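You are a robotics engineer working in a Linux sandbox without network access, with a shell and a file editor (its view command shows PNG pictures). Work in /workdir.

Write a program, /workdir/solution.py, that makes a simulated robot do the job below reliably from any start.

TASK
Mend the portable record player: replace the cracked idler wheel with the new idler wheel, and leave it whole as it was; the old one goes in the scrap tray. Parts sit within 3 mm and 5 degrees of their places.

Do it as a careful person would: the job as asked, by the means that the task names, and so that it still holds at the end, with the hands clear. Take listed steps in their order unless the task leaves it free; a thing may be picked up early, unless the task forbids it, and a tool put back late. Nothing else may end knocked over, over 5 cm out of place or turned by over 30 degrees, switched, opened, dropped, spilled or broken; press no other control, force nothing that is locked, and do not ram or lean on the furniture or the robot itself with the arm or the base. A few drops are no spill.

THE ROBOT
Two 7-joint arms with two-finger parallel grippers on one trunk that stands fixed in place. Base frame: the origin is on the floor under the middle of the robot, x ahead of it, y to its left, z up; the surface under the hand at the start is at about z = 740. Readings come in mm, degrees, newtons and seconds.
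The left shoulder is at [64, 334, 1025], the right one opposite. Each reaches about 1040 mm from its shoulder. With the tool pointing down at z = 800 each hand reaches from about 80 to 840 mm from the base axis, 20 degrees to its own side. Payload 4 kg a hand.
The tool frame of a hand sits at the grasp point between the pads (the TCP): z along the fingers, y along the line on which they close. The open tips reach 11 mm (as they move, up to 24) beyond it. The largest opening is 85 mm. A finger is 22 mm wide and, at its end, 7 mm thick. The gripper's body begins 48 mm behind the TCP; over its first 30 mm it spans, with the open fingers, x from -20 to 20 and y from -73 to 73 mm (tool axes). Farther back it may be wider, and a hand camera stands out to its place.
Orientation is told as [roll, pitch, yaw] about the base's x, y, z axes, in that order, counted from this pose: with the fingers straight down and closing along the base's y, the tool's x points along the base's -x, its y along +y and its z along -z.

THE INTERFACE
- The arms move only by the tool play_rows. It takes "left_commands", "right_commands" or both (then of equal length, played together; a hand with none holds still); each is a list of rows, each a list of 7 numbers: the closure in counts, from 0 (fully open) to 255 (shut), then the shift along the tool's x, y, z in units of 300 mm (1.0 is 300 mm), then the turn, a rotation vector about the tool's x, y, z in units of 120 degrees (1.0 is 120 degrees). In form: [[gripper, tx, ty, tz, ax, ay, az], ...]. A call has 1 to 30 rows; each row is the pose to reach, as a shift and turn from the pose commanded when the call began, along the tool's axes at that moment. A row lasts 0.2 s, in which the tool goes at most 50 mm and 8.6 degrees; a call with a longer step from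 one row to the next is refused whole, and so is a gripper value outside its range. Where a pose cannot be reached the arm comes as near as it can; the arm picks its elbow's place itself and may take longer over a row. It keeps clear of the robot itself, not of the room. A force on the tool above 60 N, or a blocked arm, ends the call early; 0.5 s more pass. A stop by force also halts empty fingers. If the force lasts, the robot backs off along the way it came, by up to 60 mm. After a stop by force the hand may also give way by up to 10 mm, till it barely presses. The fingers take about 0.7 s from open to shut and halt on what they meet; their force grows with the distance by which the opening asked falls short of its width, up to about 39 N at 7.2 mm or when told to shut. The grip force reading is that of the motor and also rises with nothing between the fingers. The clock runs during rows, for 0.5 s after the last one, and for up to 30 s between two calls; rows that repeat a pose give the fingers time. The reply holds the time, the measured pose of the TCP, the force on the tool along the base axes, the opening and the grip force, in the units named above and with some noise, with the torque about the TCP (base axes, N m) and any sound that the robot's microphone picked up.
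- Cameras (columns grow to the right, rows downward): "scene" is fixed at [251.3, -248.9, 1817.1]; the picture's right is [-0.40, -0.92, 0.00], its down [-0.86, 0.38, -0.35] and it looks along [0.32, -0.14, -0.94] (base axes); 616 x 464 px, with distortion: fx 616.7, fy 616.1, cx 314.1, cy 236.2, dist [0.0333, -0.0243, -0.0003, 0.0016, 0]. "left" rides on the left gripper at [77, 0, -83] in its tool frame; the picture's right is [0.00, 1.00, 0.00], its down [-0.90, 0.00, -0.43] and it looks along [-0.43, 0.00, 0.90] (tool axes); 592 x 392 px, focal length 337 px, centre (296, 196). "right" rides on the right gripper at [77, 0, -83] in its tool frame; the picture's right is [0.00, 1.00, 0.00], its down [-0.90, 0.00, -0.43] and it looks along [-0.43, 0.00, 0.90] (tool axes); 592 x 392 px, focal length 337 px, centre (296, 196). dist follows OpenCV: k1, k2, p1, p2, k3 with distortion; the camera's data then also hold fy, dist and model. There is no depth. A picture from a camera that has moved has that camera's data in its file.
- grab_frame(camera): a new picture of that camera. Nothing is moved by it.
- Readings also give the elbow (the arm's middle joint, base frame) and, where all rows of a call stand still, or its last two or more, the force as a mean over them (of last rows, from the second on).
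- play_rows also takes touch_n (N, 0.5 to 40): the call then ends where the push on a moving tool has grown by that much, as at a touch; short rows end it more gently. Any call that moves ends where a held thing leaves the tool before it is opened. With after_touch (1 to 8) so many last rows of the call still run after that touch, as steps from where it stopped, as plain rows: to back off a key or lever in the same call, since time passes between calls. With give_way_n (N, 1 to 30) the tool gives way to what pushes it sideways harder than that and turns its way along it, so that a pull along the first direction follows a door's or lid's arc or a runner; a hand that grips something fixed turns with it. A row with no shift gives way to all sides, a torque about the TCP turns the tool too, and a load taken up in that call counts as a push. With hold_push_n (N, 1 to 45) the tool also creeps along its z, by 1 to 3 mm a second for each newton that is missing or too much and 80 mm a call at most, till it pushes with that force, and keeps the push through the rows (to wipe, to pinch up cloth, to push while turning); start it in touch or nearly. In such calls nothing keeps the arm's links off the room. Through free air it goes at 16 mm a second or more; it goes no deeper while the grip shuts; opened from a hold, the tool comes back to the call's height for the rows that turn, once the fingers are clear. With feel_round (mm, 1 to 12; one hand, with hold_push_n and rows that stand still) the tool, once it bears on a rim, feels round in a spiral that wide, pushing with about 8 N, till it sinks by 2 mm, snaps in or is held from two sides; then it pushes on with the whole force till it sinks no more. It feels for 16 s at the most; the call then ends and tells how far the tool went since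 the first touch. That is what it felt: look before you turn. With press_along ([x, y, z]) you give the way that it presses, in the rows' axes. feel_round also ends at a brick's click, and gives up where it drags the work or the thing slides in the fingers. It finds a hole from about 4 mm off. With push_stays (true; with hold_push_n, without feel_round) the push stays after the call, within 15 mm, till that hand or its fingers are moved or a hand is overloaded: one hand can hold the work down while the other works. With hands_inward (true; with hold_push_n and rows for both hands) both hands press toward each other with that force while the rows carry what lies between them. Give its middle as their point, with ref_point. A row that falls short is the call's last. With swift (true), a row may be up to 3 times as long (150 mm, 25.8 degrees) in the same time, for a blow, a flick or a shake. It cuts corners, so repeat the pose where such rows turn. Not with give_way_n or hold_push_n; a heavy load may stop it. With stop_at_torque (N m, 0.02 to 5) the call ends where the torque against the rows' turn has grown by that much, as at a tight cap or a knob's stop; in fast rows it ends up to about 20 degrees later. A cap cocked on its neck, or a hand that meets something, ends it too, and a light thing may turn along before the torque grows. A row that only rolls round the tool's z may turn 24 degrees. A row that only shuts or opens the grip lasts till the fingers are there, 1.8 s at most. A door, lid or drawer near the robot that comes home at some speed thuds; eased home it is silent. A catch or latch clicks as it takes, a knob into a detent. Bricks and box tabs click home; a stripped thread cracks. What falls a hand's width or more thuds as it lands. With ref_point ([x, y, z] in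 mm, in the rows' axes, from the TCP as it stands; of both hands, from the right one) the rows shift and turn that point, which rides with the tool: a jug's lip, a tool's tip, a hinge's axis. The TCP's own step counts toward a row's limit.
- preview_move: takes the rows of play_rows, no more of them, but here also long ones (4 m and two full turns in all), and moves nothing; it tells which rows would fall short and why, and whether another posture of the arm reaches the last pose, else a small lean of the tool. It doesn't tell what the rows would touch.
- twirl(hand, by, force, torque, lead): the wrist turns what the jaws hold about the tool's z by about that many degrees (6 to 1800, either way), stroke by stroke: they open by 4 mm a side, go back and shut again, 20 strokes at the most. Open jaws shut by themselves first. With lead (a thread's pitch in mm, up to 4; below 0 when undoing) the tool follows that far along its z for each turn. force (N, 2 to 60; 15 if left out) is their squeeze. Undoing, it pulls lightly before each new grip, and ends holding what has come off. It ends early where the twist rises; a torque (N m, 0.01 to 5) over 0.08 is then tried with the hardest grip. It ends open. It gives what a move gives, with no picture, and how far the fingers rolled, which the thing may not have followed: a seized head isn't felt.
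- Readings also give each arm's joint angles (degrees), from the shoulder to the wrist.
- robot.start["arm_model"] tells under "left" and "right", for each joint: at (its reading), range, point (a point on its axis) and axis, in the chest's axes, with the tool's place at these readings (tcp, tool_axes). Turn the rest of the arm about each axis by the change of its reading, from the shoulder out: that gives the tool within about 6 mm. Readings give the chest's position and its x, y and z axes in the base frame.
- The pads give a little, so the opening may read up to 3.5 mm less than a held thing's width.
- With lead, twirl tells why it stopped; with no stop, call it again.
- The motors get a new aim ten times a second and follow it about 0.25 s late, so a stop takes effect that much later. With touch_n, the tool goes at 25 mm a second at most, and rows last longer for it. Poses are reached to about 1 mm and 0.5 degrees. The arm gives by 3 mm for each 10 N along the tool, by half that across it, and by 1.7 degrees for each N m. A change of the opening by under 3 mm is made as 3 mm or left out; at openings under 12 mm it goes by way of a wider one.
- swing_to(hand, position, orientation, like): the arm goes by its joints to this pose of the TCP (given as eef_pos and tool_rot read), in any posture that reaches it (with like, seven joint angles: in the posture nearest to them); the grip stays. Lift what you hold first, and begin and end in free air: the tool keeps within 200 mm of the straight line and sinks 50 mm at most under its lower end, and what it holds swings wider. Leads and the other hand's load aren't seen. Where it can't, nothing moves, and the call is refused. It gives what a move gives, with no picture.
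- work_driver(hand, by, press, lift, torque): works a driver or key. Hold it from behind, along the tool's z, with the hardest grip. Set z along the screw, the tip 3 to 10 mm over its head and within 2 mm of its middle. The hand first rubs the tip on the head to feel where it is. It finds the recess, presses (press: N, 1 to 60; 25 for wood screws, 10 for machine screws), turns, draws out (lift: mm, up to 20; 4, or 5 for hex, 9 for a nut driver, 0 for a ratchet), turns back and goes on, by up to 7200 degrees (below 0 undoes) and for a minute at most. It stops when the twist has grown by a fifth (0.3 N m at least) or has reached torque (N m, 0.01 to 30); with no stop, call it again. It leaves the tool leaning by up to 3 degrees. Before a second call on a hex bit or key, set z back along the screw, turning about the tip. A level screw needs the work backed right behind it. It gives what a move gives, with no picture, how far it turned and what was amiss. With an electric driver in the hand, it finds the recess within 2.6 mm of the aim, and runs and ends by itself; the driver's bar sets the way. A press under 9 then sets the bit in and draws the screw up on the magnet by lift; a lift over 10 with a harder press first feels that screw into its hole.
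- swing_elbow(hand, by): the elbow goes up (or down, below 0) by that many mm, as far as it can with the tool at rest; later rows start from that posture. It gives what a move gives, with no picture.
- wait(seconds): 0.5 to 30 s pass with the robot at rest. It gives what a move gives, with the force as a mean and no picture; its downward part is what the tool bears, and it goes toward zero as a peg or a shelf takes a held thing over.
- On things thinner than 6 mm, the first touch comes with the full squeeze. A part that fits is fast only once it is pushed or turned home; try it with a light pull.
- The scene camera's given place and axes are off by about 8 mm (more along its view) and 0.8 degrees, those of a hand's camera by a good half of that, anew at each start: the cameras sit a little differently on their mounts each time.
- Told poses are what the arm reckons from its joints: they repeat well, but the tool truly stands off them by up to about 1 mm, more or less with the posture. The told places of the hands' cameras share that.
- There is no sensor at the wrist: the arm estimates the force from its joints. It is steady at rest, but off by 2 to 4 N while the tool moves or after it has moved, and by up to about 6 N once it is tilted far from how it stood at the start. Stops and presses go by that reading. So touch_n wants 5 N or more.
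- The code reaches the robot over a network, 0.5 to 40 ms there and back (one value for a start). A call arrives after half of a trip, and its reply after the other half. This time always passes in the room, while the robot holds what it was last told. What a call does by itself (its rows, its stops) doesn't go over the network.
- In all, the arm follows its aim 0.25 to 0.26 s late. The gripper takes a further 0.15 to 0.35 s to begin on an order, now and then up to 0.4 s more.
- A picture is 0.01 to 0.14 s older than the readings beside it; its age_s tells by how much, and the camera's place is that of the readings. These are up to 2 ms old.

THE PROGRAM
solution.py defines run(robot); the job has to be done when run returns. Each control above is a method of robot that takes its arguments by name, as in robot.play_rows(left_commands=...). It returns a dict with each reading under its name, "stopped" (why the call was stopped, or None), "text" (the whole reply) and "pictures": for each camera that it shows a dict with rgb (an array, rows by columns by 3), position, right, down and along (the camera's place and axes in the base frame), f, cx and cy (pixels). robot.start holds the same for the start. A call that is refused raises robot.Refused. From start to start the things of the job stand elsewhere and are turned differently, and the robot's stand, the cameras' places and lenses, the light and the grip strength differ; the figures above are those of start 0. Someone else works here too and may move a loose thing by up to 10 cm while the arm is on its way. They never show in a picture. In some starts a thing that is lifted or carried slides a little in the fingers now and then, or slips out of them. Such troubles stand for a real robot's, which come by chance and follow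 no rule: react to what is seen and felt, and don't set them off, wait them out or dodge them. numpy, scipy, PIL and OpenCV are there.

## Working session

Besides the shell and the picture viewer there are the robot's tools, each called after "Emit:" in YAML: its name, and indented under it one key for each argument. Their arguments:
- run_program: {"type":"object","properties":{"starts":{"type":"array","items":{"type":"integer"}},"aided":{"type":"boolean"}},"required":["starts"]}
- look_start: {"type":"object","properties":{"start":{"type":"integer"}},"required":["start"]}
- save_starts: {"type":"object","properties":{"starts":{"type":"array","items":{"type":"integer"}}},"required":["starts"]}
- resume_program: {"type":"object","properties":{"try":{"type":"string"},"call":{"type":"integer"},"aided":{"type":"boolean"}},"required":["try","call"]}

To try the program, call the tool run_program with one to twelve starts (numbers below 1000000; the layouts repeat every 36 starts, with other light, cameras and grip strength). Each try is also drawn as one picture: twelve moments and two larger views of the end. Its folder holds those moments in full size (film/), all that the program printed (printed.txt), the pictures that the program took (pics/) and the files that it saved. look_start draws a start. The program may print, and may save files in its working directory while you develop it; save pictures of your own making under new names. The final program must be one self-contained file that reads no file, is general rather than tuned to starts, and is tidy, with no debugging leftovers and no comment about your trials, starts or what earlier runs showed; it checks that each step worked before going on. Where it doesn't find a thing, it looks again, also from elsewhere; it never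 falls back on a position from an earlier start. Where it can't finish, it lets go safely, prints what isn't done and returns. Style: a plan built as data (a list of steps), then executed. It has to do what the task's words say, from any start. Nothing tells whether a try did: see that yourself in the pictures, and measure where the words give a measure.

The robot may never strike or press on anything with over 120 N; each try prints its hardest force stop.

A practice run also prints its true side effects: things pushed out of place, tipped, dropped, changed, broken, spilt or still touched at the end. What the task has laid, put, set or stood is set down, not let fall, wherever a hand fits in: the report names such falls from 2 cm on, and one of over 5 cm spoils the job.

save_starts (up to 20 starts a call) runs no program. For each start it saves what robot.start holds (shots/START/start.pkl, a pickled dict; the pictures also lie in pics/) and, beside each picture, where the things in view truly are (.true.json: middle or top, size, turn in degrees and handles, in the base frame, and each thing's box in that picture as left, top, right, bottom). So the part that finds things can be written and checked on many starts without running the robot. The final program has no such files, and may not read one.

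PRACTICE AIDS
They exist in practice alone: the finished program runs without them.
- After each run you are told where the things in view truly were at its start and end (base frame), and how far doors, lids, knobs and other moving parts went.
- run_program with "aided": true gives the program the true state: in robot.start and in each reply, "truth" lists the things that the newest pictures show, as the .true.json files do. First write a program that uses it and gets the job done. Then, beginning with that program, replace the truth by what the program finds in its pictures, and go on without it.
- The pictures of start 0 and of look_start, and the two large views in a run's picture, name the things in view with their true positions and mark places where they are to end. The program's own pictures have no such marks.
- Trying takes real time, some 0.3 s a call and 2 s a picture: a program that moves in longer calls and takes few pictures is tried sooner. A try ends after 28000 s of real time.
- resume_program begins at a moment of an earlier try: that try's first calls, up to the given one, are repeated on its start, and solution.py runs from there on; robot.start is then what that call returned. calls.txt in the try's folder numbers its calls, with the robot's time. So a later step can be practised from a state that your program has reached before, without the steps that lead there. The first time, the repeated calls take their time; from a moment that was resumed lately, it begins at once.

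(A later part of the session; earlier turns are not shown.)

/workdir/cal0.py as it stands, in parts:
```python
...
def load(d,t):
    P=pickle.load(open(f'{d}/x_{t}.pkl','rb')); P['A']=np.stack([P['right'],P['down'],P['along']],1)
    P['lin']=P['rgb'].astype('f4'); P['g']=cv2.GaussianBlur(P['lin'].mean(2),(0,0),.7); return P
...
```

View /tmp/a.png

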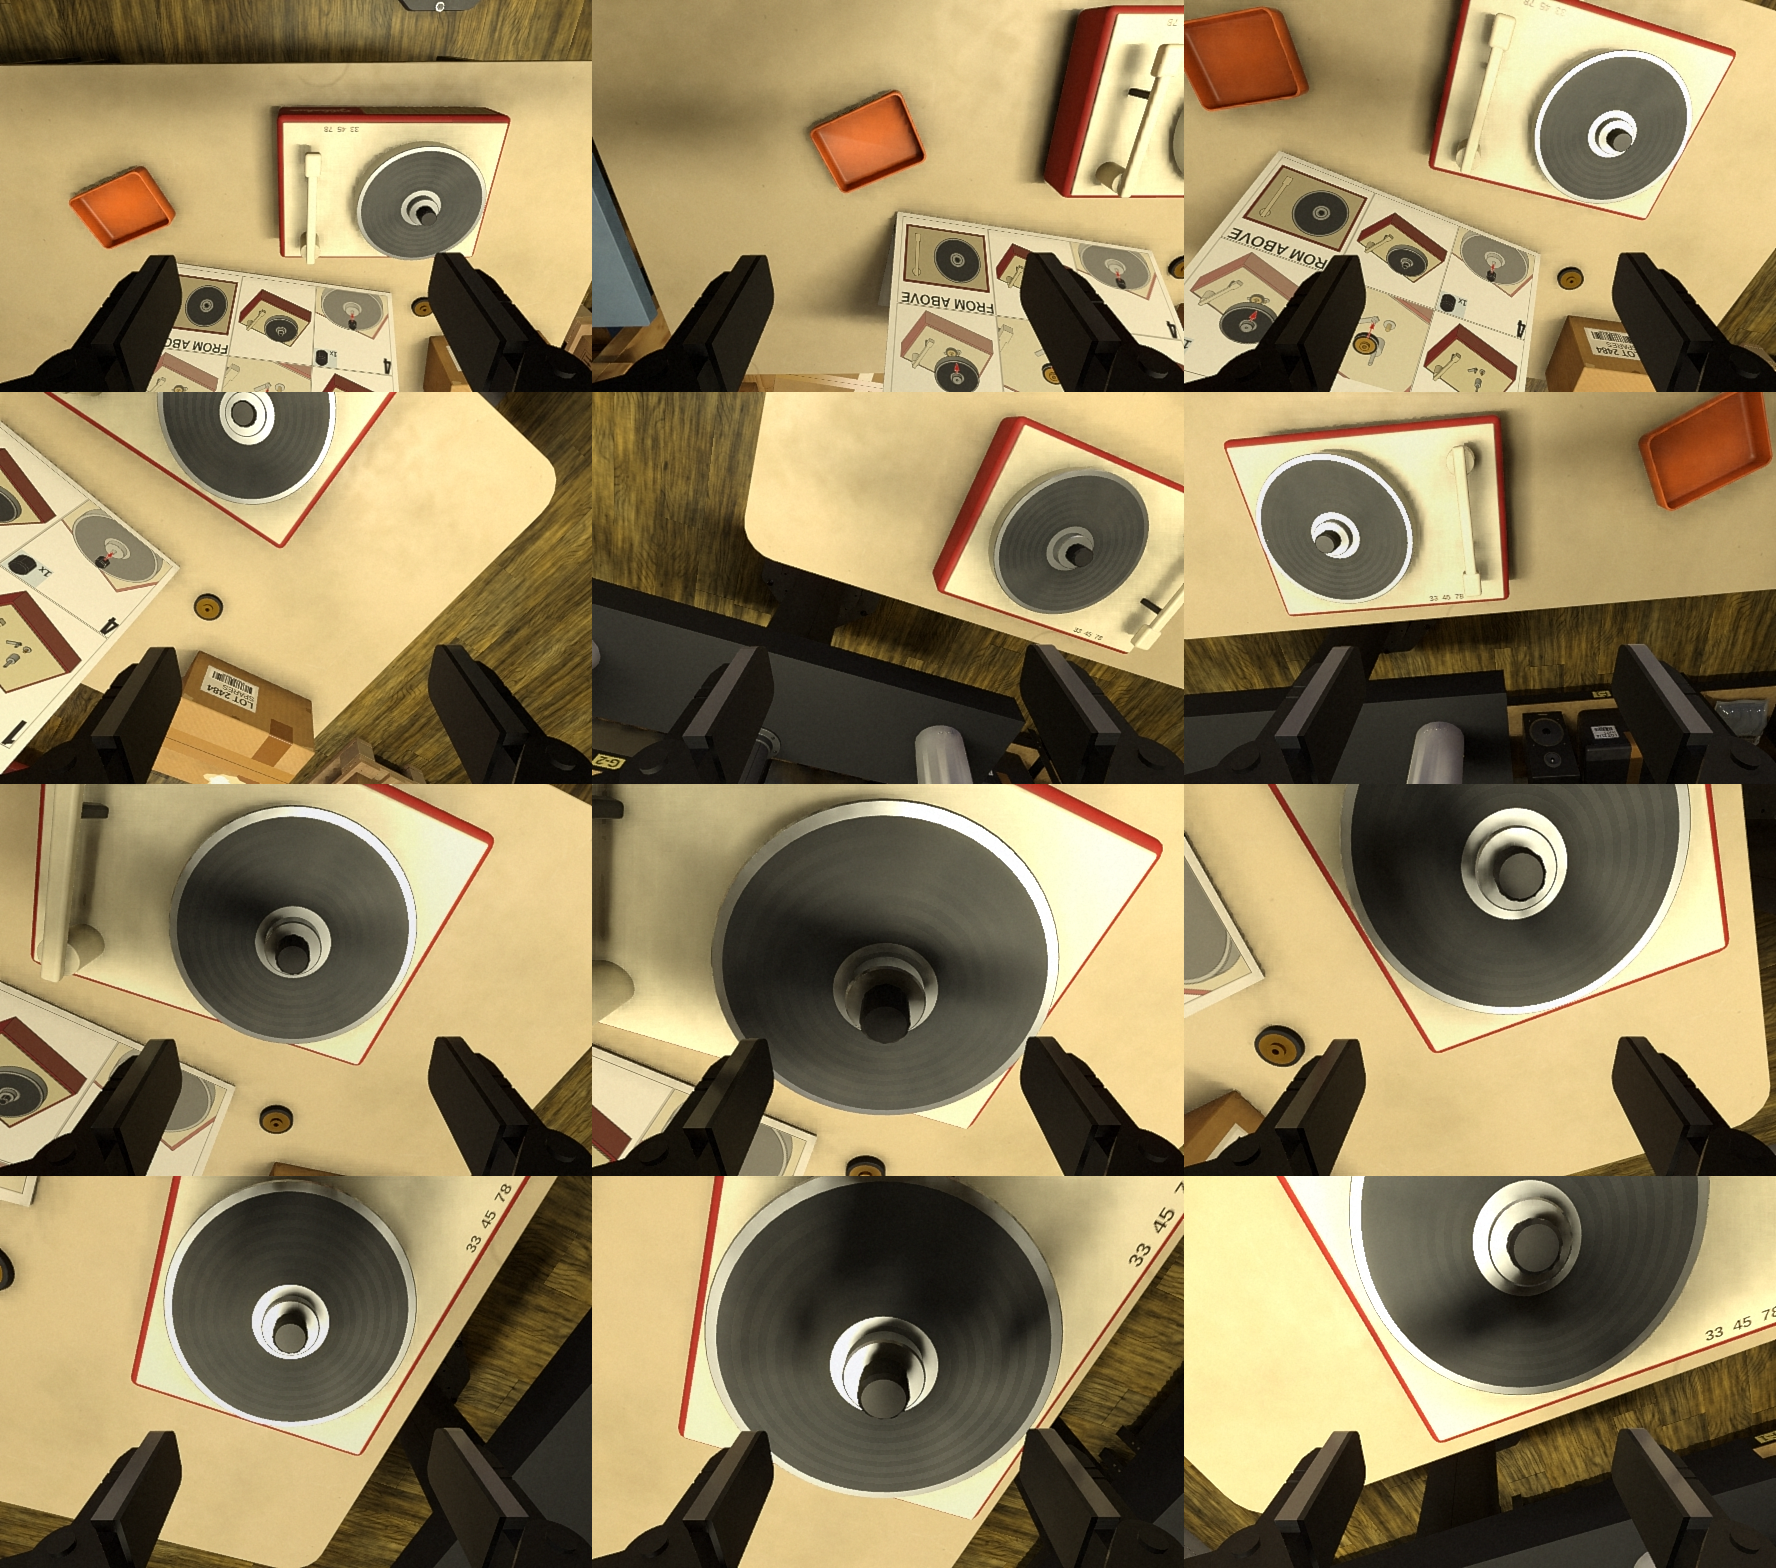

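Emit:
run_program:
  starts: [84,85,86,87,88,89,90,91,92,93,94,95]
  aided: true

```text
start 84: the program ran to its end; ended at 275 s after 136 calls; force stops 0; side effects: none; picture: runs/027_start84/film.png
truly, at the start (base frame, mm): portable record player middle [575.0, -265.0, 801.0], turned -81.0 degrees; new idler wheel middle [596.0, 26.0, 746.0], turned 88.0 degrees; silver platter middle [574.0, -224.0, 835.0], turned -81.0 degrees; spindle cap middle [574.0, -224.0, 861.0], turned -81.0 degrees; idler scrap top [633.0, -764.0, 744.0], turned -126.0 degrees
truly, at the end (base frame, mm): portable record player middle [575.0, -265.0, 801.0], turned -81.0 degrees; new idler wheel middle [540.0, -270.0, 825.0], turned 88.0 degrees; silver platter middle [573.0, -224.0, 835.0], turned -80.0 degrees; spindle cap middle [574.0, -224.0, 861.0], turned -82.0 degrees; cracked idler wheel middle [634.0, -765.0, 750.0], turned -49.0 degrees; idler scrap top [633.0, -765.0, 744.0], turned -126.0 degrees; leaflet middle [862.0, -416.0, 873.0], turned -98.0 degrees
The player is mended and whole; the old wheel is in the scrap tray.

start 85: the program ran to its end; ended at 285 s after 136 calls; force stops 0; side effects: none; picture: runs/027_start85/film.png
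truly, at the start (base frame, mm): portable record player middle [567.0, -352.0, 801.0], turned -105.0 degrees; new idler wheel middle [706.0, -131.0, 746.0], turned 2.0 degrees; silver platter middle [582.0, -315.0, 835.0], turned -105.0 degrees; spindle cap middle [582.0, -315.0, 861.0], turned -105.0 degrees; idler scrap top [725.0, -717.0, 744.0], turned -108.0 degrees
truly, at the end (base frame, mm): portable record player middle [567.0, -352.0, 801.0], turned -105.0 degrees; new idler wheel middle [533.0, -343.0, 825.0], turned 144.0 degrees; silver platter middle [583.0, -315.0, 835.0], turned -104.0 degrees; spindle cap middle [582.0, -315.0, 861.0], turned -105.0 degrees; cracked idler wheel middle [726.0, -717.0, 750.0], turned -158.0 degrees; idler scrap top [725.0, -717.0, 744.0], turned -108.0 degrees; leaflet middle [853.0, -371.0, 873.0], turned -86.0 degrees
The player is mended and whole; the old wheel is in the scrap tray.

start 86: the program ran to its end; ended at 305 s after 149 calls; force stops 0; side effects: none; picture: runs/027_start86/film.png
truly, at the start (base frame, mm): portable record player middle [634.0, -337.0, 801.0], turned -121.0 degrees; new idler wheel middle [820.0, -2.0, 746.0], turned -2.0 degrees; silver platter middle [659.0, -305.0, 835.0], turned -121.0 degrees; spindle cap middle [659.0, -305.0, 861.0], turned -121.0 degrees; idler scrap top [694.0, -633.0, 744.0], turned -58.0 degrees
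truly, at the end (base frame, mm): portable record player middle [634.0, -337.0, 801.0], turned -121.0 degrees; new idler wheel middle [604.0, -319.0, 825.0], turned -2.0 degrees; silver platter middle [659.0, -305.0, 835.0], turned -116.0 degrees; spindle cap middle [659.0, -305.0, 861.0], turned -123.0 degrees; cracked idler wheel middle [694.0, -633.0, 750.0], turned -120.0 degrees; idler scrap top [695.0, -633.0, 744.0], turned -58.0 degrees; leaflet middle [933.0, -387.0, 873.0], turned -89.0 degrees; scrap tray middle [695.0, -633.0, 755.0], turned -58.0 degrees
fit the new wheel: the new wheel sat askew in the hand and has to be taken afresh
  slid platter [ 0.6 -0.2  0.2] 0.1
The player is mended and whole; the old wheel is in the scrap tray.

start 87: the program ran to its end; ended at 274 s after 135 calls; force stops 0; side effects: none; picture: runs/027_start87/film.png
truly, at the start (base frame, mm): portable record player middle [498.0, -525.0, 801.0], turned -93.0 degrees; new idler wheel middle [650.0, -256.0, 746.0], turned 120.0 degrees; silver platter middle [505.0, -485.0, 835.0], turned -93.0 degrees; spindle cap middle [505.0, -485.0, 861.0], turned -93.0 degrees; idler scrap top [555.0, -793.0, 744.0], turned -109.0 degrees
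truly, at the end (base frame, mm): portable record player middle [498.0, -525.0, 801.0], turned -93.0 degrees; new idler wheel middle [463.0, -523.0, 825.0], turned 121.0 degrees; silver platter middle [506.0, -486.0, 835.0], turned -91.0 degrees; spindle cap middle [505.0, -485.0, 861.0], turned -108.0 degrees; cracked idler wheel middle [558.0, -795.0, 750.0], turned -39.0 degrees; idler scrap top [555.0, -794.0, 744.0], turned -109.0 degrees; leaflet middle [804.0, -551.0, 873.0], turned -90.0 degrees; scrap tray middle [555.0, -794.0, 755.0], turned -109.0 degrees
The player is mended and whole; the old wheel is in the scrap tray.

start 88: the program ran to its end; ended at 280 s after 137 calls; force stops 0; side effects: none; picture: runs/027_start88/film.png
truly, at the start (base frame, mm): portable record player middle [615.0, -445.0, 801.0], turned -91.0 degrees; new idler wheel middle [579.0, -176.0, 746.0], turned 121.0 degrees; silver platter middle [621.0, -405.0, 835.0], turned -91.0 degrees; spindle cap middle [621.0, -405.0, 861.0], turned -91.0 degrees; idler scrap top [602.0, -714.0, 744.0], turned -88.0 degrees
truly, at the end (base frame, mm): portable record player middle [615.0, -445.0, 801.0], turned -91.0 degrees; new idler wheel middle [580.0, -443.0, 825.0], turned 121.0 degrees; silver platter middle [621.0, -405.0, 835.0], turned -91.0 degrees; spindle cap middle [621.0, -405.0, 861.0], turned -93.0 degrees; cracked idler wheel middle [602.0, -715.0, 750.0], turned -140.0 degrees; idler scrap top [602.0, -714.0, 744.0], turned -88.0 degrees; leaflet middle [880.0, -343.0, 873.0], turned -92.0 degrees; scrap tray middle [602.0, -714.0, 755.0], turned -88.0 degrees
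The player is mended and whole; the old wheel is in the scrap tray.

start 89: the program ran to its end; ended at 346 s after 155 calls; force stops 0; side effects: none; picture: runs/027_start89/film.png
truly, at the start (base frame, mm): portable record player middle [577.0, -458.0, 801.0], turned -80.0 degrees; new idler wheel middle [567.0, -155.0, 746.0], turned -29.0 degrees; silver platter middle [575.0, -418.0, 835.0], turned -80.0 degrees; spindle cap middle [575.0, -418.0, 861.0], turned -80.0 degrees; idler scrap top [726.0, -744.0, 744.0], turned -102.0 degrees
truly, at the end (base frame, mm): portable record player middle [576.0, -457.0, 801.0], turned -79.0 degrees; new idler wheel middle [541.0, -464.0, 825.0], turned -26.0 degrees; silver platter middle [573.0, -417.0, 835.0], turned -78.0 degrees; spindle cap middle [573.0, -417.0, 861.0], turned -81.0 degrees; cracked idler wheel middle [727.0, -744.0, 750.0], turned -29.0 degrees; idler scrap top [726.0, -744.0, 744.0], turned -102.0 degrees; leaflet middle [834.0, -421.0, 873.0], turned -87.0 degrees
fit the new wheel: the new wheel isn't where it was
  inspect new wheel  [ 503.1 -159.1  739.5] err [-0.1  1.1  0. ] tilt 0/0
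The player is mended and whole; the old wheel is in the scrap tray.

start 90: the program ran to its end; ended at 279 s after 138 calls; force stops 0; side effects: none; picture: runs/027_start90/film.png
truly, at the start (base frame, mm): portable record player middle [604.0, -411.0, 801.0], turned -119.0 degrees; new idler wheel middle [616.0, -137.0, 746.0], turned -124.0 degrees; silver platter middle [627.0, -378.0, 835.0], turned -119.0 degrees; spindle cap middle [627.0, -378.0, 861.0], turned -119.0 degrees; idler scrap top [730.0, -740.0, 744.0], turned -53.0 degrees
truly, at the end (base frame, mm): portable record player middle [603.0, -411.0, 801.0], turned -119.0 degrees; new idler wheel middle [573.0, -394.0, 825.0], turned -128.0 degrees; silver platter middle [626.0, -378.0, 835.0], turned -118.0 degrees; spindle cap middle [627.0, -378.0, 861.0], turned -120.0 degrees; cracked idler wheel middle [731.0, -739.0, 750.0], turned -159.0 degrees; idler scrap top [730.0, -740.0, 744.0], turned -53.0 degrees; leaflet middle [936.0, -334.0, 873.0], turned -86.0 degrees
  ! stopped in row 3 (right hand): it sank and bears again, or is held from two sides; the commanded pose is now the measure ['the right tool went since the first touch: [-0.2, 0.0, -11.5]']
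The player is mended and whole; the old wheel is in the scrap tray.

start 91: the program ran to its end; ended at 271 s after 135 calls; force stops 0; side effects: none; picture: runs/027_start91/film.png
truly, at the start (base frame, mm): portable record player middle [594.0, -424.0, 801.0], turned -109.0 degrees; new idler wheel middle [647.0, -146.0, 746.0], turned -109.0 degrees; silver platter middle [612.0, -388.0, 835.0], turned -109.0 degrees; spindle cap middle [612.0, -388.0, 861.0], turned -109.0 degrees; idler scrap top [724.0, -723.0, 744.0], turned -70.0 degrees
truly, at the end (base frame, mm): portable record player middle [594.0, -424.0, 801.0], turned -109.0 degrees; new idler wheel middle [561.0, -413.0, 825.0], turned -109.0 degrees; silver platter middle [612.0, -388.0, 835.0], turned -108.0 degrees; spindle cap middle [612.0, -388.0, 861.0], turned -110.0 degrees; cracked idler wheel middle [724.0, -723.0, 750.0], turned -159.0 degrees; idler scrap top [724.0, -723.0, 744.0], turned -70.0 degrees; leaflet middle [946.0, -414.0, 873.0], turned -92.0 degrees
The player is mended and whole; the old wheel is in the scrap tray.

start 92: the program ran to its end; ended at 272 s after 132 calls; force stops 0; side effects: none; picture: runs/027_start92/film.png
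truly, at the start (base frame, mm): portable record player middle [556.0, -396.0, 801.0], turned -103.0 degrees; new idler wheel middle [723.0, -114.0, 746.0], turned 37.0 degrees; silver platter middle [570.0, -359.0, 835.0], turned -103.0 degrees; spindle cap middle [570.0, -359.0, 861.0], turned -103.0 degrees; idler scrap top [596.0, -712.0, 744.0], turned -100.0 degrees; scrap tray middle [596.0, -712.0, 755.0], turned -100.0 degrees
truly, at the end (base frame, mm): portable record player middle [556.0, -396.0, 801.0], turned -103.0 degrees; new idler wheel middle [522.0, -388.0, 825.0], turned 38.0 degrees; silver platter middle [570.0, -359.0, 835.0], turned -102.0 degrees; spindle cap middle [570.0, -359.0, 861.0], turned -104.0 degrees; cracked idler wheel middle [596.0, -711.0, 750.0], turned -150.0 degrees; idler scrap top [596.0, -712.0, 744.0], turned -100.0 degrees; leaflet middle [863.0, -453.0, 873.0], turned -77.0 degrees
The player is mended and whole; the old wheel is in the scrap tray.

start 93: the program ran to its end; ended at 274 s after 133 calls; force stops 0; side effects: none; picture: runs/027_start93/film.png
truly, at the start (base frame, mm): portable record player middle [607.0, -446.0, 801.0], turned -129.0 degrees; new idler wheel middle [623.0, -184.0, 746.0], turned -150.0 degrees; silver platter middle [636.0, -418.0, 835.0], turned -129.0 degrees; spindle cap middle [636.0, -418.0, 861.0], turned -129.0 degrees; idler scrap top [587.0, -763.0, 744.0], turned -110.0 degrees
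truly, at the end (base frame, mm): portable record player middle [607.0, -446.0, 801.0], turned -129.0 degrees; new idler wheel middle [580.0, -423.0, 825.0], turned -150.0 degrees; silver platter middle [637.0, -418.0, 835.0], turned -129.0 degrees; spindle cap middle [636.0, -418.0, 861.0], turned -129.0 degrees; cracked idler wheel middle [586.0, -763.0, 750.0], turned -160.0 degrees; idler scrap top [587.0, -763.0, 744.0], turned -110.0 degrees; leaflet middle [937.0, -509.0, 873.0], turned -92.0 degrees
The player is mended and whole; the old wheel is in the scrap tray.

start 94: the program ran to its end; ended at 270 s after 134 calls; force stops 0; side effects: none; picture: runs/027_start94/film.png
truly, at the start (base frame, mm): portable record player middle [500.0, -492.0, 801.0], turned -114.0 degrees; new idler wheel middle [668.0, -177.0, 746.0], turned 112.0 degrees; silver platter middle [520.0, -458.0, 835.0], turned -114.0 degrees; spindle cap middle [520.0, -458.0, 861.0], turned -114.0 degrees; idler scrap top [542.0, -820.0, 744.0], turned -65.0 degrees
truly, at the end (base frame, mm): portable record player middle [500.0, -492.0, 801.0], turned -114.0 degrees; new idler wheel middle [468.0, -478.0, 825.0], turned 105.0 degrees; silver platter middle [520.0, -457.0, 835.0], turned -113.0 degrees; spindle cap middle [521.0, -458.0, 861.0], turned -113.0 degrees; cracked idler wheel middle [542.0, -821.0, 750.0], turned -105.0 degrees; idler scrap top [542.0, -820.0, 744.0], turned -65.0 degrees; leaflet middle [823.0, -563.0, 873.0], turned -84.0 degrees
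The player is mended and whole; the old wheel is in the scrap tray.

start 95: the program ran to its end; ended at 355 s after 155 calls; force stops 0; side effects: none; picture: runs/027_start95/film.png
truly, at the start (base frame, mm): portable record player middle [573.0, -489.0, 801.0], turned -113.0 degrees; new idler wheel middle [647.0, -147.0, 746.0], turned -93.0 degrees; silver platter middle [593.0, -454.0, 835.0], turned -113.0 degrees; spindle cap middle [593.0, -454.0, 861.0], turned -113.0 degrees; idler scrap top [622.0, -775.0, 744.0], turned -71.0 degrees
truly, at the end (base frame, mm): portable record player middle [573.0, -489.0, 801.0], turned -113.0 degrees; new idler wheel middle [541.0, -475.0, 825.0], turned -178.0 degrees; silver platter middle [593.0, -454.0, 835.0], turned -112.0 degrees; spindle cap middle [593.0, -454.0, 861.0], turned -123.0 degrees; cracked idler wheel middle [623.0, -775.0, 750.0], turned -125.0 degrees; idler scrap top [623.0, -775.0, 744.0], turned -71.0 degrees; leaflet middle [926.0, -426.0, 873.0], turned -92.0 degrees; scrap tray middle [623.0, -775.0, 755.0], turned -71.0 degrees
lift the platter off and lay it aside: the part has slipped out of the fingers
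  inspect platter  [553.8 -78.5 739.4] err [1.2 0.5 0.6] tilt 0/0
put the platter back: the part has slipped out of the fingers
  inspect platter  [ 591.8 -453.3  817.4] err [ 1.2 -0.7  0.6] tilt 0/0
The player is mended and whole; the old wheel is in the scrap tray.
```

```bash
cd /workdir; cat > /tmp/yaw.py <<'E'
import pickle,glob,sys,numpy as np
for r in sys.argv[1:]:
    print(r)
    for f in sorted(glob.glob(f'runs/{r}/x_*.pkl')):
        P=pickle.load(open(f,'rb')); T={t['name']:t for t in P['truth'] or []}
        R=P['R']; yaw=(np.degrees(np.arctan2(R[1,1],R[0,1]))-90+35)%360-35
        s=' '.join(f"{k[:8]}:{np.round(T[k]['centre'],0).astype(int)}/{T[k].get('turn',T[k].get('yaw'))}" for k in('silver platter','spindle cap','portable record player') if k in T)
        if int(f[-7:-4])>=11: print(f[-7:-4],'hand',round(yaw),'w',round(P['width']),P['held'] and P['held'][0],s)
E
python3 - <<'E'
import pickle
P=pickle.load(open('/workdir/runs/026_start77/x_012.pkl','rb')); print(P['truth'][:2])
E
python3 /tmp/yaw.py 026_start77 027_start89
```

```text
[{'name': 'portable record player', 'centre': [619.0, -524.0, 801.0], 'size': [300.0, 220.0, 123.0], 'yaw': -48.0, 'tilt': 0, 'foot_top_z': [740.0, 863.0]}, {'name': 'new idler wheel', 'centre': [670.0, -122.0, 746.0], 'size': [44.0, 44.0, 13.0], 'yaw': -86.0, 'tilt': 0, 'foot_top_z': [740.0, 753.0]}]
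026_start77
011 hand 180 w 85 None silver p:[ 596 -491  835]/-48.0 spindle :[ 596 -491  861]/-48.0 portable:[ 619 -524  801]/-48.0
012 hand 122 w 42 None silver p:[ 596 -491  835]/-48.0 spindle :[ 596 -491  861]/-48.0 portable:[ 619 -524  801]/-48.0
013 hand 123 w 42 None silver p:[ 596 -491  835]/-48.0 spindle :[ 596 -491  861]/-48.0 portable:[ 619 -524  801]/-48.0
014 hand 122 w 22 None silver p:[ 596 -491  835]/-48.0 spindle :[ 596 -491  861]/-48.0 portable:[ 619 -524  801]/-48.0
015 hand 127 w 22 cap silver p:[ 596 -491  835]/-48.0 spindle :[ 701 -309  773]/-43.0 portable:[ 619 -524  801]/-48.0
016 hand 127 w 32 None silver p:[ 596 -491  835]/-48.0 spindle :[ 700 -308  748]/-43.0 portable:[ 619 -524  801]/-48.0
017 hand 122 w 58 None silver p:[ 596 -491  835]/-48.0 spindle :[ 700 -308  748]/-43.0 portable:[ 619 -524  801]/-48.0
018 hand 122 w 58 None silver p:[ 596 -491  835]/-48.0 spindle :[ 700 -308  748]/-43.0 portable:[ 619 -524  801]/-48.0
019 hand 122 w 37 None silver p:[ 596 -491  835]/-48.0 spindle :[ 700 -308  748]/-43.0 portable:[ 619 -524  801]/-48.0
020 hand 120 w 37 platter silver p:[ 524 -211  782]/-45.0 spindle :[ 700 -308  748]/-43.0 portable:[ 619 -524  801]/-48.0
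021 hand 120 w 47 None silver p:[ 524 -211  757]/-45.0 spindle :[ 700 -308  748]/-43.0 portable:[ 619 -524  801]/-48.0
022 hand 123 w 63 None silver p:[ 524 -211  757]/-45.0 spindle :[ 700 -308  748]/-43.0 portable:[ 619 -524  801]/-48.0
023 hand 122 w 63 None silver p:[ 524 -211  757]/-45.0 spindle :[ 700 -308  748]/-43.0 portable:[ 619 -524  801]/-48.0
024 hand 123 w 43 None silver p:[ 524 -211  757]/-45.0 spindle :[ 700 -308  748]/-43.0 portable:[ 619 -524  801]/-48.0
025 hand 140 w 43 old wheel silver p:[ 524 -211  757]/-45.0 spindle :[ 700 -308  748]/-43.0 portable:[ 619 -524  801]/-48.0
026 hand 140 w 54 None silver p:[ 524 -211  757]/-45.0 spindle :[ 700 -308  748]/-43.0 portable:[ 619 -524  801]/-48.0
027 hand 123 w 64 None silver p:[ 524 -211  757]/-45.0 spindle :[ 700 -308  748]/-43.0 portable:[ 619 -524  801]/-48.0
028 hand 122 w 64 None silver p:[ 524 -211  757]/-45.0 spindle :[ 700 -308  748]/-43.0 portable:[ 619 -524  801]/-48.0
029 hand 122 w 44 None silver p:[ 524 -211  757]/-45.0 spindle :[ 700 -308  748]/-43.0 portable:[ 619 -524  801]/-48.0
030 hand 123 w 44 new wheel silver p:[ 524 -211  757]/-45.0 spindle :[ 700 -308  748]/-43.0 portable:[ 619 -524  801]/-48.0
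031 hand 123 w 54 None silver p:[ 524 -211  757]/-45.0 spindle :[ 700 -308  748]/-43.0 portable:[ 619 -524  801]/-48.0
032 hand 120 w 57 None silver p:[ 524 -211  757]/-45.0 spindle :[ 700 -308  748]/-43.0 portable:[ 619 -524  801]/-48.0
033 hand 120 w 57 None silver p:[ 524 -211  757]/-45.0 spindle :[ 700 -308  748]/-43.0 portable:[ 619 -524  801]/-48.0
034 hand 120 w 37 None silver p:[ 524 -211  757]/-45.0 spindle :[ 700 -308  748]/-43.0 portable:[ 619 -524  801]/-48.0
035 hand 123 w 37 platter silver p:[ 595 -491  880]/-42.0 spindle :[ 700 -308  748]/-43.0 portable:[ 619 -524  801]/-48.0
036 hand 123 w 47 None silver p:[ 596 -491  835]/-42.0 spindle :[ 700 -308  748]/-43.0 portable:[ 619 -524  801]/-48.0
037 hand 127 w 41 None silver p:[ 596 -491  835]/-42.0 spindle :[ 700 -308  748]/-43.0 portable:[ 619 -524  801]/-48.0
038 hand 127 w 41 None silver p:[ 596 -491  835]/-42.0 spindle :[ 700 -308  748]/-43.0 portable:[ 619 -524  801]/-48.0
039 hand 128 w 22 None silver p:[ 596 -491  835]/-42.0 spindle :[ 701 -308  749]/-44.0 portable:[ 619 -524  801]/-48.0
040 hand 122 w 22 cap silver p:[ 596 -491  835]/-42.0 spindle :[ 595 -492  894]/-49.0 portable:[ 619 -524  801]/-48.0
041 hand 122 w 32 None silver p:[ 596 -491  835]/-42.0 spindle :[ 596 -491  862]/-49.0 portable:[ 619 -524  801]/-48.0
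042 hand 122 w 85 None silver p:[ 596 -491  835]/-42.0 spindle :[ 596 -491  861]/-49.0 portable:[ 619 -524  801]/-48.0
043 hand 122 w 85 None silver p:[ 596 -491  835]/-42.0 spindle :[ 596 -491  861]/-49.0 portable:[ 619 -524  801]/-48.0
027_start89
011 hand 186 w 85 None silver p:[ 575 -418  835]/-80.0 spindle :[ 575 -418  861]/-80.0 portable:[ 577 -458  801]/-80.0
012 hand 90 w 42 None silver p:[ 575 -418  835]/-80.0 spindle :[ 575 -418  861]/-80.0 portable:[ 577 -458  801]/-80.0
013 hand 90 w 42 None silver p:[ 575 -418  835]/-80.0 spindle :[ 575 -418  861]/-80.0 portable:[ 577 -458  801]/-80.0
014 hand 90 w 22 None silver p:[ 575 -418  835]/-80.0 spindle :[ 575 -418  861]/-80.0 portable:[ 577 -458  801]/-80.0
015 hand 89 w 22 cap silver p:[ 573 -417  835]/-79.0 spindle :[ 477 -222  774]/-81.0 portable:[ 576 -457  801]/-79.0
016 hand 89 w 32 None silver p:[ 573 -417  835]/-79.0 spindle :[ 476 -223  748]/-81.0 portable:[ 576 -457  801]/-79.0
017 hand 90 w 58 None silver p:[ 573 -417  835]/-79.0 spindle :[ 476 -223  748]/-81.0 portable:[ 576 -457  801]/-79.0
018 hand 90 w 58 None silver p:[ 573 -417  835]/-79.0 spindle :[ 476 -223  748]/-81.0 portable:[ 576 -457  801]/-79.0
019 hand 90 w 37 None silver p:[ 573 -417  835]/-79.0 spindle :[ 476 -223  748]/-81.0 portable:[ 576 -457  801]/-79.0
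020 hand 91 w 37 platter silver p:[516   5 782]/-78.0 spindle :[ 476 -223  748]/-81.0 portable:[ 576 -457  801]/-79.0
021 hand 91 w 47 None silver p:[516   5 757]/-78.0 spindle :[ 476 -223  748]/-81.0 portable:[ 576 -457  801]/-79.0
022 hand 90 w 64 None silver p:[516   5 757]/-78.0 spindle :[ 476 -223  748]/-81.0 portable:[ 576 -457  801]/-79.0
023 hand 90 w 64 None silver p:[516   5 757]/-78.0 spindle :[ 476 -223  748]/-81.0 portable:[ 576 -457  801]/-79.0
024 hand 91 w 43 None silver p:[516   5 757]/-78.0 spindle :[ 476 -223  748]/-81.0 portable:[ 576 -457  801]/-79.0
025 hand 140 w 43 old wheel silver p:[516   5 757]/-78.0 spindle :[ 476 -223  748]/-81.0 portable:[ 576 -457  801]/-79.0
026 hand 140 w 54 None silver p:[516   5 757]/-78.0 spindle :[ 476 -223  748]/-81.0 portable:[ 576 -457  801]/-79.0
027 hand 90 w 64 None silver p:[516   5 757]/-78.0 spindle :[ 476 -223  748]/-81.0 portable:[ 576 -457  801]/-79.0
028 hand 90 w 64 None silver p:[516   5 757]/-78.0 spindle :[ 476 -223  748]/-81.0 portable:[ 576 -457  801]/-79.0
029 hand 44 w 85 None silver p:[516   5 757]/-78.0 spindle :[ 476 -223  748]/-81.0 portable:[ 576 -457  801]/-79.0
030 hand 144 w 85 None silver p:[516   5 757]/-78.0 spindle :[ 476 -223  748]/-81.0 portable:[ 576 -457  801]/-79.0
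031 hand 244 w 85 None silver p:[516   5 757]/-78.0 spindle :[ 476 -223  748]/-81.0 portable:[ 576 -457  801]/-79.0
032 hand 246 w 85 None silver p:[516   5 757]/-78.0 spindle :[ 476 -223  748]/-81.0 portable:[ 576 -457  801]/-79.0
033 hand 146 w 85 None silver p:[516   5 757]/-78.0 spindle :[ 476 -223  748]/-81.0 portable:[ 576 -457  801]/-79.0
034 hand 46 w 85 None silver p:[516   5 757]/-78.0 spindle :[ 476 -223  748]/-81.0 portable:[ 576 -457  801]/-79.0
035 hand 86 w 64 None silver p:[516   5 757]/-78.0 spindle :[ 476 -223  748]/-81.0 portable:[ 576 -457  801]/-79.0
036 hand 86 w 64 None silver p:[516   5 757]/-78.0 spindle :[ 476 -223  748]/-81.0 portable:[ 576 -457  801]/-79.0
037 hand 87 w 44 None silver p:[516   5 757]/-78.0 spindle :[ 476 -223  748]/-81.0 portable:[ 576 -457  801]/-79.0
038 hand 90 w 44 new wheel silver p:[516   5 757]/-78.0 spindle :[ 476 -223  748]/-81.0 portable:[ 576 -457  801]/-79.0
039 hand 90 w 54 None silver p:[516   5 757]/-78.0 spindle :[ 476 -223  748]/-81.0 portable:[ 576 -457  801]/-79.0
040 hand 91 w 58 None silver p:[516   5 757]/-78.0 spindle :[ 476 -223  748]/-81.0 portable:[ 576 -457  801]/-79.0
041 hand 91 w 58 None silver p:[516   5 757]/-78.0 spindle :[ 476 -223  748]/-81.0 portable:[ 576 -457  801]/-79.0
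042 hand 91 w 37 None silver p:[516   5 757]/-78.0 spindle :[ 476 -223  748]/-81.0 portable:[ 576 -457  801]/-79.0
043 hand 90 w 37 platter silver p:[ 573 -418  885]/-79.0 spindle :[ 476 -223  748]/-81.0 portable:[ 576 -457  801]/-79.0
044 hand 90 w 47 None silver p:[ 573 -417  835]/-78.0 spindle :[ 476 -223  748]/-81.0 portable:[ 576 -457  801]/-79.0
045 hand 89 w 42 None silver p:[ 573 -417  835]/-78.0 spindle :[ 476 -223  748]/-81.0 portable:[ 576 -457  801]/-79.0
046 hand 89 w 42 None silver p:[ 573 -417  835]/-78.0 spindle :[ 476 -223  748]/-81.0 portable:[ 576 -457  801]/-79.0
047 hand 89 w 22 None silver p:[ 573 -417  835]/-78.0 spindle :[ 477 -223  749]/-82.0 portable:[ 576 -457  801]/-79.0
048 hand 90 w 22 cap silver p:[ 573 -417  835]/-78.0 spindle :[ 573 -417  895]/-81.0 portable:[ 576 -457  801]/-79.0
049 hand 91 w 32 None silver p:[ 573 -417  835]/-78.0 spindle :[ 574 -418  862]/-81.0 portable:[ 576 -457  801]/-79.0
050 hand 90 w 85 None silver p:[ 573 -417  835]/-78.0 spindle :[ 573 -417  861]/-81.0 portable:[ 576 -457  801]/-79.0
051 hand 90 w 85 None silver p:[ 573 -417  835]/-78.0 spindle :[ 573 -417  861]/-81.0 portable:[ 576 -457  801]/-79.0
```

```bash
cd /workdir; grep -n "" runs/027_start95/log.txt | sed -n '/bring platter/,$p' | cut -c1-260 | grep -B14 -A6 "X "
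```

```text
87:     platter [ 592.  -453.3  817.4] 1.1  err [ 1.  -0.7  0.6] tilt 0/0
88:      play 118.4 13 {'touch_n': 9} [ 592.  -453.2  889.5] 57 w 57.1 F [0.1, -0.6, 0.7] J [ 10  45  43  79 -31  68 -87]  
89:  > follow platter
90:      look 18 [ 592.  -453.2  889.5] 
91:     platter [ 591.7 -453.2  817.4] 1.08  err [ 1.3 -0.8  0.6] tilt 0/0
92:      play 120.4 7 {'touch_n': 9} [ 592.  -452.8  864. ] 58 w 57.1 F [0.7, -1.3, 0.3] J [ 10  46  42  82 -32  64 -85]  
93:      play 121.9 2  [ 592.1 -453.   863.9] 58 w 37.1 F [0.9, -1.3, 0.5] J [ 10  46  42  82 -32  64 -85]  
94:      look 19 [ 592.1 -453.   863.9] 
95:      play 125.7 16  [ 591.7 -453.2  898.7] 58 w 37.1 F [-0.4, -1.2, -4.2] J [ 10  44  43  79 -30  68 -87]  
96:     hold [ 0.3  0.3 46.1] 0.95 level 0
97:  > put_on_table platter
98:  > easiest 37.0 47.0
99:     chosen [528.3 -15.8 785.8] yaw 59 lean 0 
100:      way 21 len 26 low [140 140 140 140 140 140 140  90  90  90  90  90  90  33  33  33  33  29  29  29  29  29  25  25  25  25]
101:  X put_on_table the part has slipped out of the fingers
102:  X bring the part has slipped out of the fingers
103:  > recover
104:      play 132.9 2  [547.  -55.6 812.4] 59 w 0.0 F [0.9, -1.8, 1.0] J [  50   52   39   81  -35   60 -125]  
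105:      play 134.5 2  [547.  -55.7 812.4] 59 w 47.3 F [1.0, -1.8, 0.8] J [  50   52   39   81  -35   60 -125]  
106:  > untwist
107:      play 137.2 11  [546.7 -55.6 934.2] 59 w 47.3 F [0.6, -2.8, -0.2] J [  51   43   43   73  -29   75 -130]  
108:  > bring platter table
--
206:  > follow platter
207:      look 36 [553.5 -78.6 862.1] 
208:     platter [553.9 -78.6 739.4] 1.14  err [1.1 0.6 0.6] tilt 0/0
209:      play 244.7 13 {'touch_n': 9} [554.3 -79.3 811. ] 58 w 57.7 F [0.7, -1.5, 1.6] J [  51   53   46   82  -41   62 -120]  
210:  > follow platter
211:      look 37 [554.3 -79.3 811. ] 
212:     platter [553.6 -78.5 739.4] 1.08  err [1.4 0.5 0.6] tilt 0/0
213:      play 246.7 7 {'touch_n': 9} [553.8 -78.3 786. ] 58 w 57.7 F [1.3, -1.9, 0.7] J [  50   55   44   83  -42   59 -119]  
214:      play 248.2 2  [553.9 -77.8 786.1] 57 w 36.8 F [0.1, -2.8, 0.6] J [  50   55   44   83  -42   59 -119]  
215:      look 38 [553.9 -77.8 786.1] 
216:      play 249.9 6  [554.  -77.9 806.1] 57 w 36.8 F [-0.6, -3.2, -4.6] J [  51   54   45   82  -40   61 -120]  
217:     hold [-0.3  0.1 46.2] 0.98 level 0
218:  > put_on_player platter
219:      way 21 len 22 low [ 20  20  20  20  20  20  33  89  89  89  89  89  89 112 140 140 140 140 140 140 140 128]
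220:  X put_on_player the part has slipped out of the fingers
221:  X bring the part has slipped out of the fingers
222:  > recover
223:      play 256.9 2  [ 591.4 -453.8  914.4] 58 w 0.0 F [0.9, -1.3, 0.1] J [ 12  44  48  78 -33  72 -85]  
224:      play 258.4 2  [ 591.4 -453.8  914.4] 58 w 47.6 F [0.8, -1.3, 0.1] J [ 12  44  48  78 -33  72 -85]  
225:  > untwist
226:      play 259.8 4  [ 591.4 -453.7  934.5] 58 w 47.6 F [1.3, -2.8, -0.2] J [ 12  43  49  76 -32  75 -86]  
227:  > bring platter player
```

```bash
cd /workdir; grep -n "" runs/027_start89/log.txt | sed -n '52,66p' | cut -c1-220; echo; grep -B8 -A2 "snap" runs/027_start89/log.txt | cut -c1-200; echo; for r in runs/02[67]_start*; do echo -n "$r "; grep "snap" $r/log.txt | grep -o "F \[[^]]*\]" | head -1; done; python3 /tmp/yaw.py 027_start87 | cut -c1-120 | sed -n '2,8p;26,40p'
python3 - <<'E'
import pickle,cv2,numpy as np
ims=[]
for r,k in (('026_start77',22),('026_start77',23),('026_start77',24),('026_start77',26)):
    P=pickle.load(open(f'/workdir/runs/{r}/x_{k:03d}.pkl','rb')); ims.append(np.asarray(P['rgb'])[...,::-1])
P=pickle.load(open('/workdir/runs/026_start77/x_030.pkl','rb')); ims[3]=np.asarray(P['rgb'])[...,::-1]
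cv2.imwrite('/tmp/a.png',np.vstack([np.hstack(ims[:2]),np.hstack(ims[2:])]))
E
```

```text
52:      look 12 [ 573.8 -418.6  952.9] 
53:     cap [ 574.3 -418.3  852.5] 1.0  err [0.7 0.3 0. ] tilt 0/0
54:      play 95.9 13 {'touch_n': 9} [ 574.2 -418.6  903.4] 90 w 42.0 F [1.8, -0.3, 0.5] J [ -5  36   8  83  -5  61 -76]  
55:  > follow cap
56:      look 13 [ 574.2 -418.6  903.4] 
57:     cap [ 574.2 -418.6  852.5] 0.98  err [0.8 0.6 0. ] tilt 0/0
58:      play 97.8 6 {'touch_n': 9} [ 574.7 -418.4  879.8] 90 w 42.0 F [1.4, -0.4, 1.7] J [ -5  38   8  85  -6  58 -75]  
59:      play 99.3 2  [ 574.2 -418.3  880.1] 90 w 21.6 F [-0.1, 0.5, 2.1] J [ -5  38   8  85  -6  58 -75]  
60:      look 14 [ 574.2 -418.3  880.1] 
61:      play 103.1 16  [ 574.3 -418.2  915.2] 90 w 21.6 F [-0.2, -0.1, 0.5] J [ -5  35   8  82  -5  63 -76]  ['heard: pop']
62:     hold [ 0.3 -0.1 27.6] 0.98 level 0
63:  > put_on_table cap
64:  > easiest 21.3 31.3
65:     chosen [ 475.9 -223.7  767.1] yaw 89 lean 0 
66:      way 21 len 16 low [140 140 140 128 116 116 116 116 116  89  62  25  25  25  25  25]

  > feel_top [ 573.4 -417.6  869.1] 8
      play 331.3 4  [ 573.4 -417.5  901.2] 90 w 0.0 F [-0.1, 1.3, -0.9] J [  4  37  24  84 -16  63 -67]  
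      play 333.3 14 {'touch_n': 6.0} [ 573.3 -417.6  894.4] 90 w 0.0 F [0.3, -0.3, 0.9] J [  4  38  24  84 -16  62 -67] stopped in row 8 (right hand): the force on t 
      play 334.0 1 {'touch_n': 20} [ 573.4 -417.6  894.4] 90 w 0.0 F [-0.4, -0.3, 3.9] J [  4  38  24  84 -16  62 -67]  
      play 335.0 2 {'touch_n': 20} [ 573.5 -417.5  894.3] 90 w 0.0 F [-1.5, 0.0, 7.1] J [  4  38  24  84 -16  62 -67]  
      play 335.9 2 {'touch_n': 20} [ 573.4 -417.5  894.2] 90 w 0.0 F [-3.8, 0.7, 12.4] J [  4  38  24  85 -16  61 -67]  
      play 336.8 2 {'touch_n': 20} [ 573.4 -417.5  894.1] 90 w 0.0 F [-5.4, 0.7, 17.3] J [  4  38  24  85 -16  61 -67]  
      play 337.8 2 {'touch_n': 20} [ 573.4 -417.5  894. ] 90 w 0.0 F [-6.8, 1.0, 22.2] J [  4  38  24  85 -16  61 -67]  
      play 338.7 2 {'touch_n': 20} [ 573.  -417.3  892.9] 90 w 0.0 F [-8.3, 1.4, 25.9] J [  4  38  24  85 -17  61 -67]  ['heard: snap']
      play 340.6 7  [ 573.6 -417.4  918. ] 90 w 0.0 F [1.3, -0.1, -0.7] J [  5  36  24  83 -16  65 -68]  
  SHORT [ 573.  -417.3  932.9] ["right joints allow a turn about the tool's z of: [140.0, -300.0]"]

runs/026_start72 F [-5.9, -1.0, 23.8]
runs/026_start73 F [-6.7, 2.6, 26.2]
runs/026_start74 F [-1.8, -1.3, 16.3]
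runs/026_start75 F [-8.4, 1.3, 23.4]
runs/026_start76 F [-8.5, 0.6, 27.0]
runs/026_start77 F [-3.1, 2.4, 16.3]
runs/026_start78 F [-8.9, 0.8, 31.0]
runs/026_start79 F [-6.0, 0.0, 22.9]
runs/026_start80 F [-4.4, -0.3, 23.3]
runs/026_start81 F [-4.2, 3.1, 24.7]
runs/026_start82 F [-4.6, 1.5, 15.2]
runs/026_start83 F [-6.3, 1.2, 21.4]
runs/027_start84 F [-4.5, 0.1, 21.0]
runs/027_start85 F [-7.2, -1.0, 22.0]
runs/027_start86 F [-3.7, 1.4, 21.6]
runs/027_start87 F [-7.3, 4.5, 27.8]
runs/027_start88 F [-8.1, 2.0, 28.3]
runs/027_start89 F [-8.3, 1.4, 25.9]
runs/027_start90 F [-5.7, 0.2, 23.3]
runs/027_start91 F [-3.9, 0.2, 20.5]
runs/027_start92 F [-2.9, 0.6, 18.7]
runs/027_start93 F [-4.0, 0.7, 15.3]
runs/027_start94 F [-3.6, 2.1, 20.7]
runs/027_start95 F [-6.7, -0.1, 24.6]
011 hand 180 w 85 None silver p:[ 505 -485  835]/-93.0 spindle :[ 505 -485  861]/-93.0 portable:[ 498 -525  801]/-93.0
012 hand 77 w 42 None silver p:[ 505 -485  835]/-93.0 spindle :[ 505 -485  861]/-94.0 portable:[ 498 -525  801]/-93.0
013 hand 77 w 42 None silver p:[ 505 -485  835]/-93.0 spindle :[ 505 -485  861]/-94.0 portable:[ 498 -525  801]/-93.0
014 hand 77 w 22 None silver p:[ 505 -485  835]/-93.0 spindle :[ 505 -485  861]/-94.0 portable:[ 498 -525  801]/-93.0
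015 hand 80 w 22 cap silver p:[ 505 -485  835]/-93.0 spindle :[ 396 -797  774]/-90.0 portable:[ 498 -525  801]/-93.0
016 hand 80 w 32 None silver p:[ 505 -485  835]/-93.0 spindle :[ 396 -797  748]/-91.0 portable:[ 498 -525  801]/-93.0
017 hand 77 w 58 None silver p:[ 505 -485  835]/-93.0 spindle :[ 396 -797  748]/-91.0 portable:[ 498 -525  801]/-93.0
035 hand 77 w 37 platter silver p:[ 505 -485  886]/-92.0 spindle :[ 396 -797  748]/-91.0 portable:[ 498 -525  801]/-93.0
036 hand 77 w 47 None silver p:[ 506 -486  835]/-91.0 spindle :[ 396 -797  748]/-91.0 portable:[ 498 -525  801]/-93.0
037 hand 80 w 42 None silver p:[ 506 -486  835]/-91.0 spindle :[ 396 -797  748]/-91.0 portable:[ 498 -525  801]/-93.0
038 hand 80 w 42 None silver p:[ 506 -486  835]/-91.0 spindle :[ 396 -797  748]/-91.0 portable:[ 498 -525  801]/-93.0
039 hand 80 w 22 None silver p:[ 506 -486  835]/-91.0 spindle :[ 397 -796  749]/-91.0 portable:[ 498 -525  801]/-93.0
040 hand 77 w 22 cap silver p:[ 506 -486  835]/-91.0 spindle :[ 504 -486  895]/-94.0 portable:[ 498 -525  801]/-93.0
041 hand 77 w 31 None silver p:[ 506 -486  835]/-91.0 spindle :[ 505 -486  862]/-108.0 portable:[ 498 -525  801]/-93.0
042 hand 76 w 85 None silver p:[ 506 -486  835]/-91.0 spindle :[ 505 -485  861]/-108.0 portable:[ 498 -525  801]/-93.0
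043 hand 76 w 85 None silver p:[ 506 -486  835]/-91.0 spindle :[ 505 -485  861]/-108.0 portable:[ 498 -525  801]/-93.0
```

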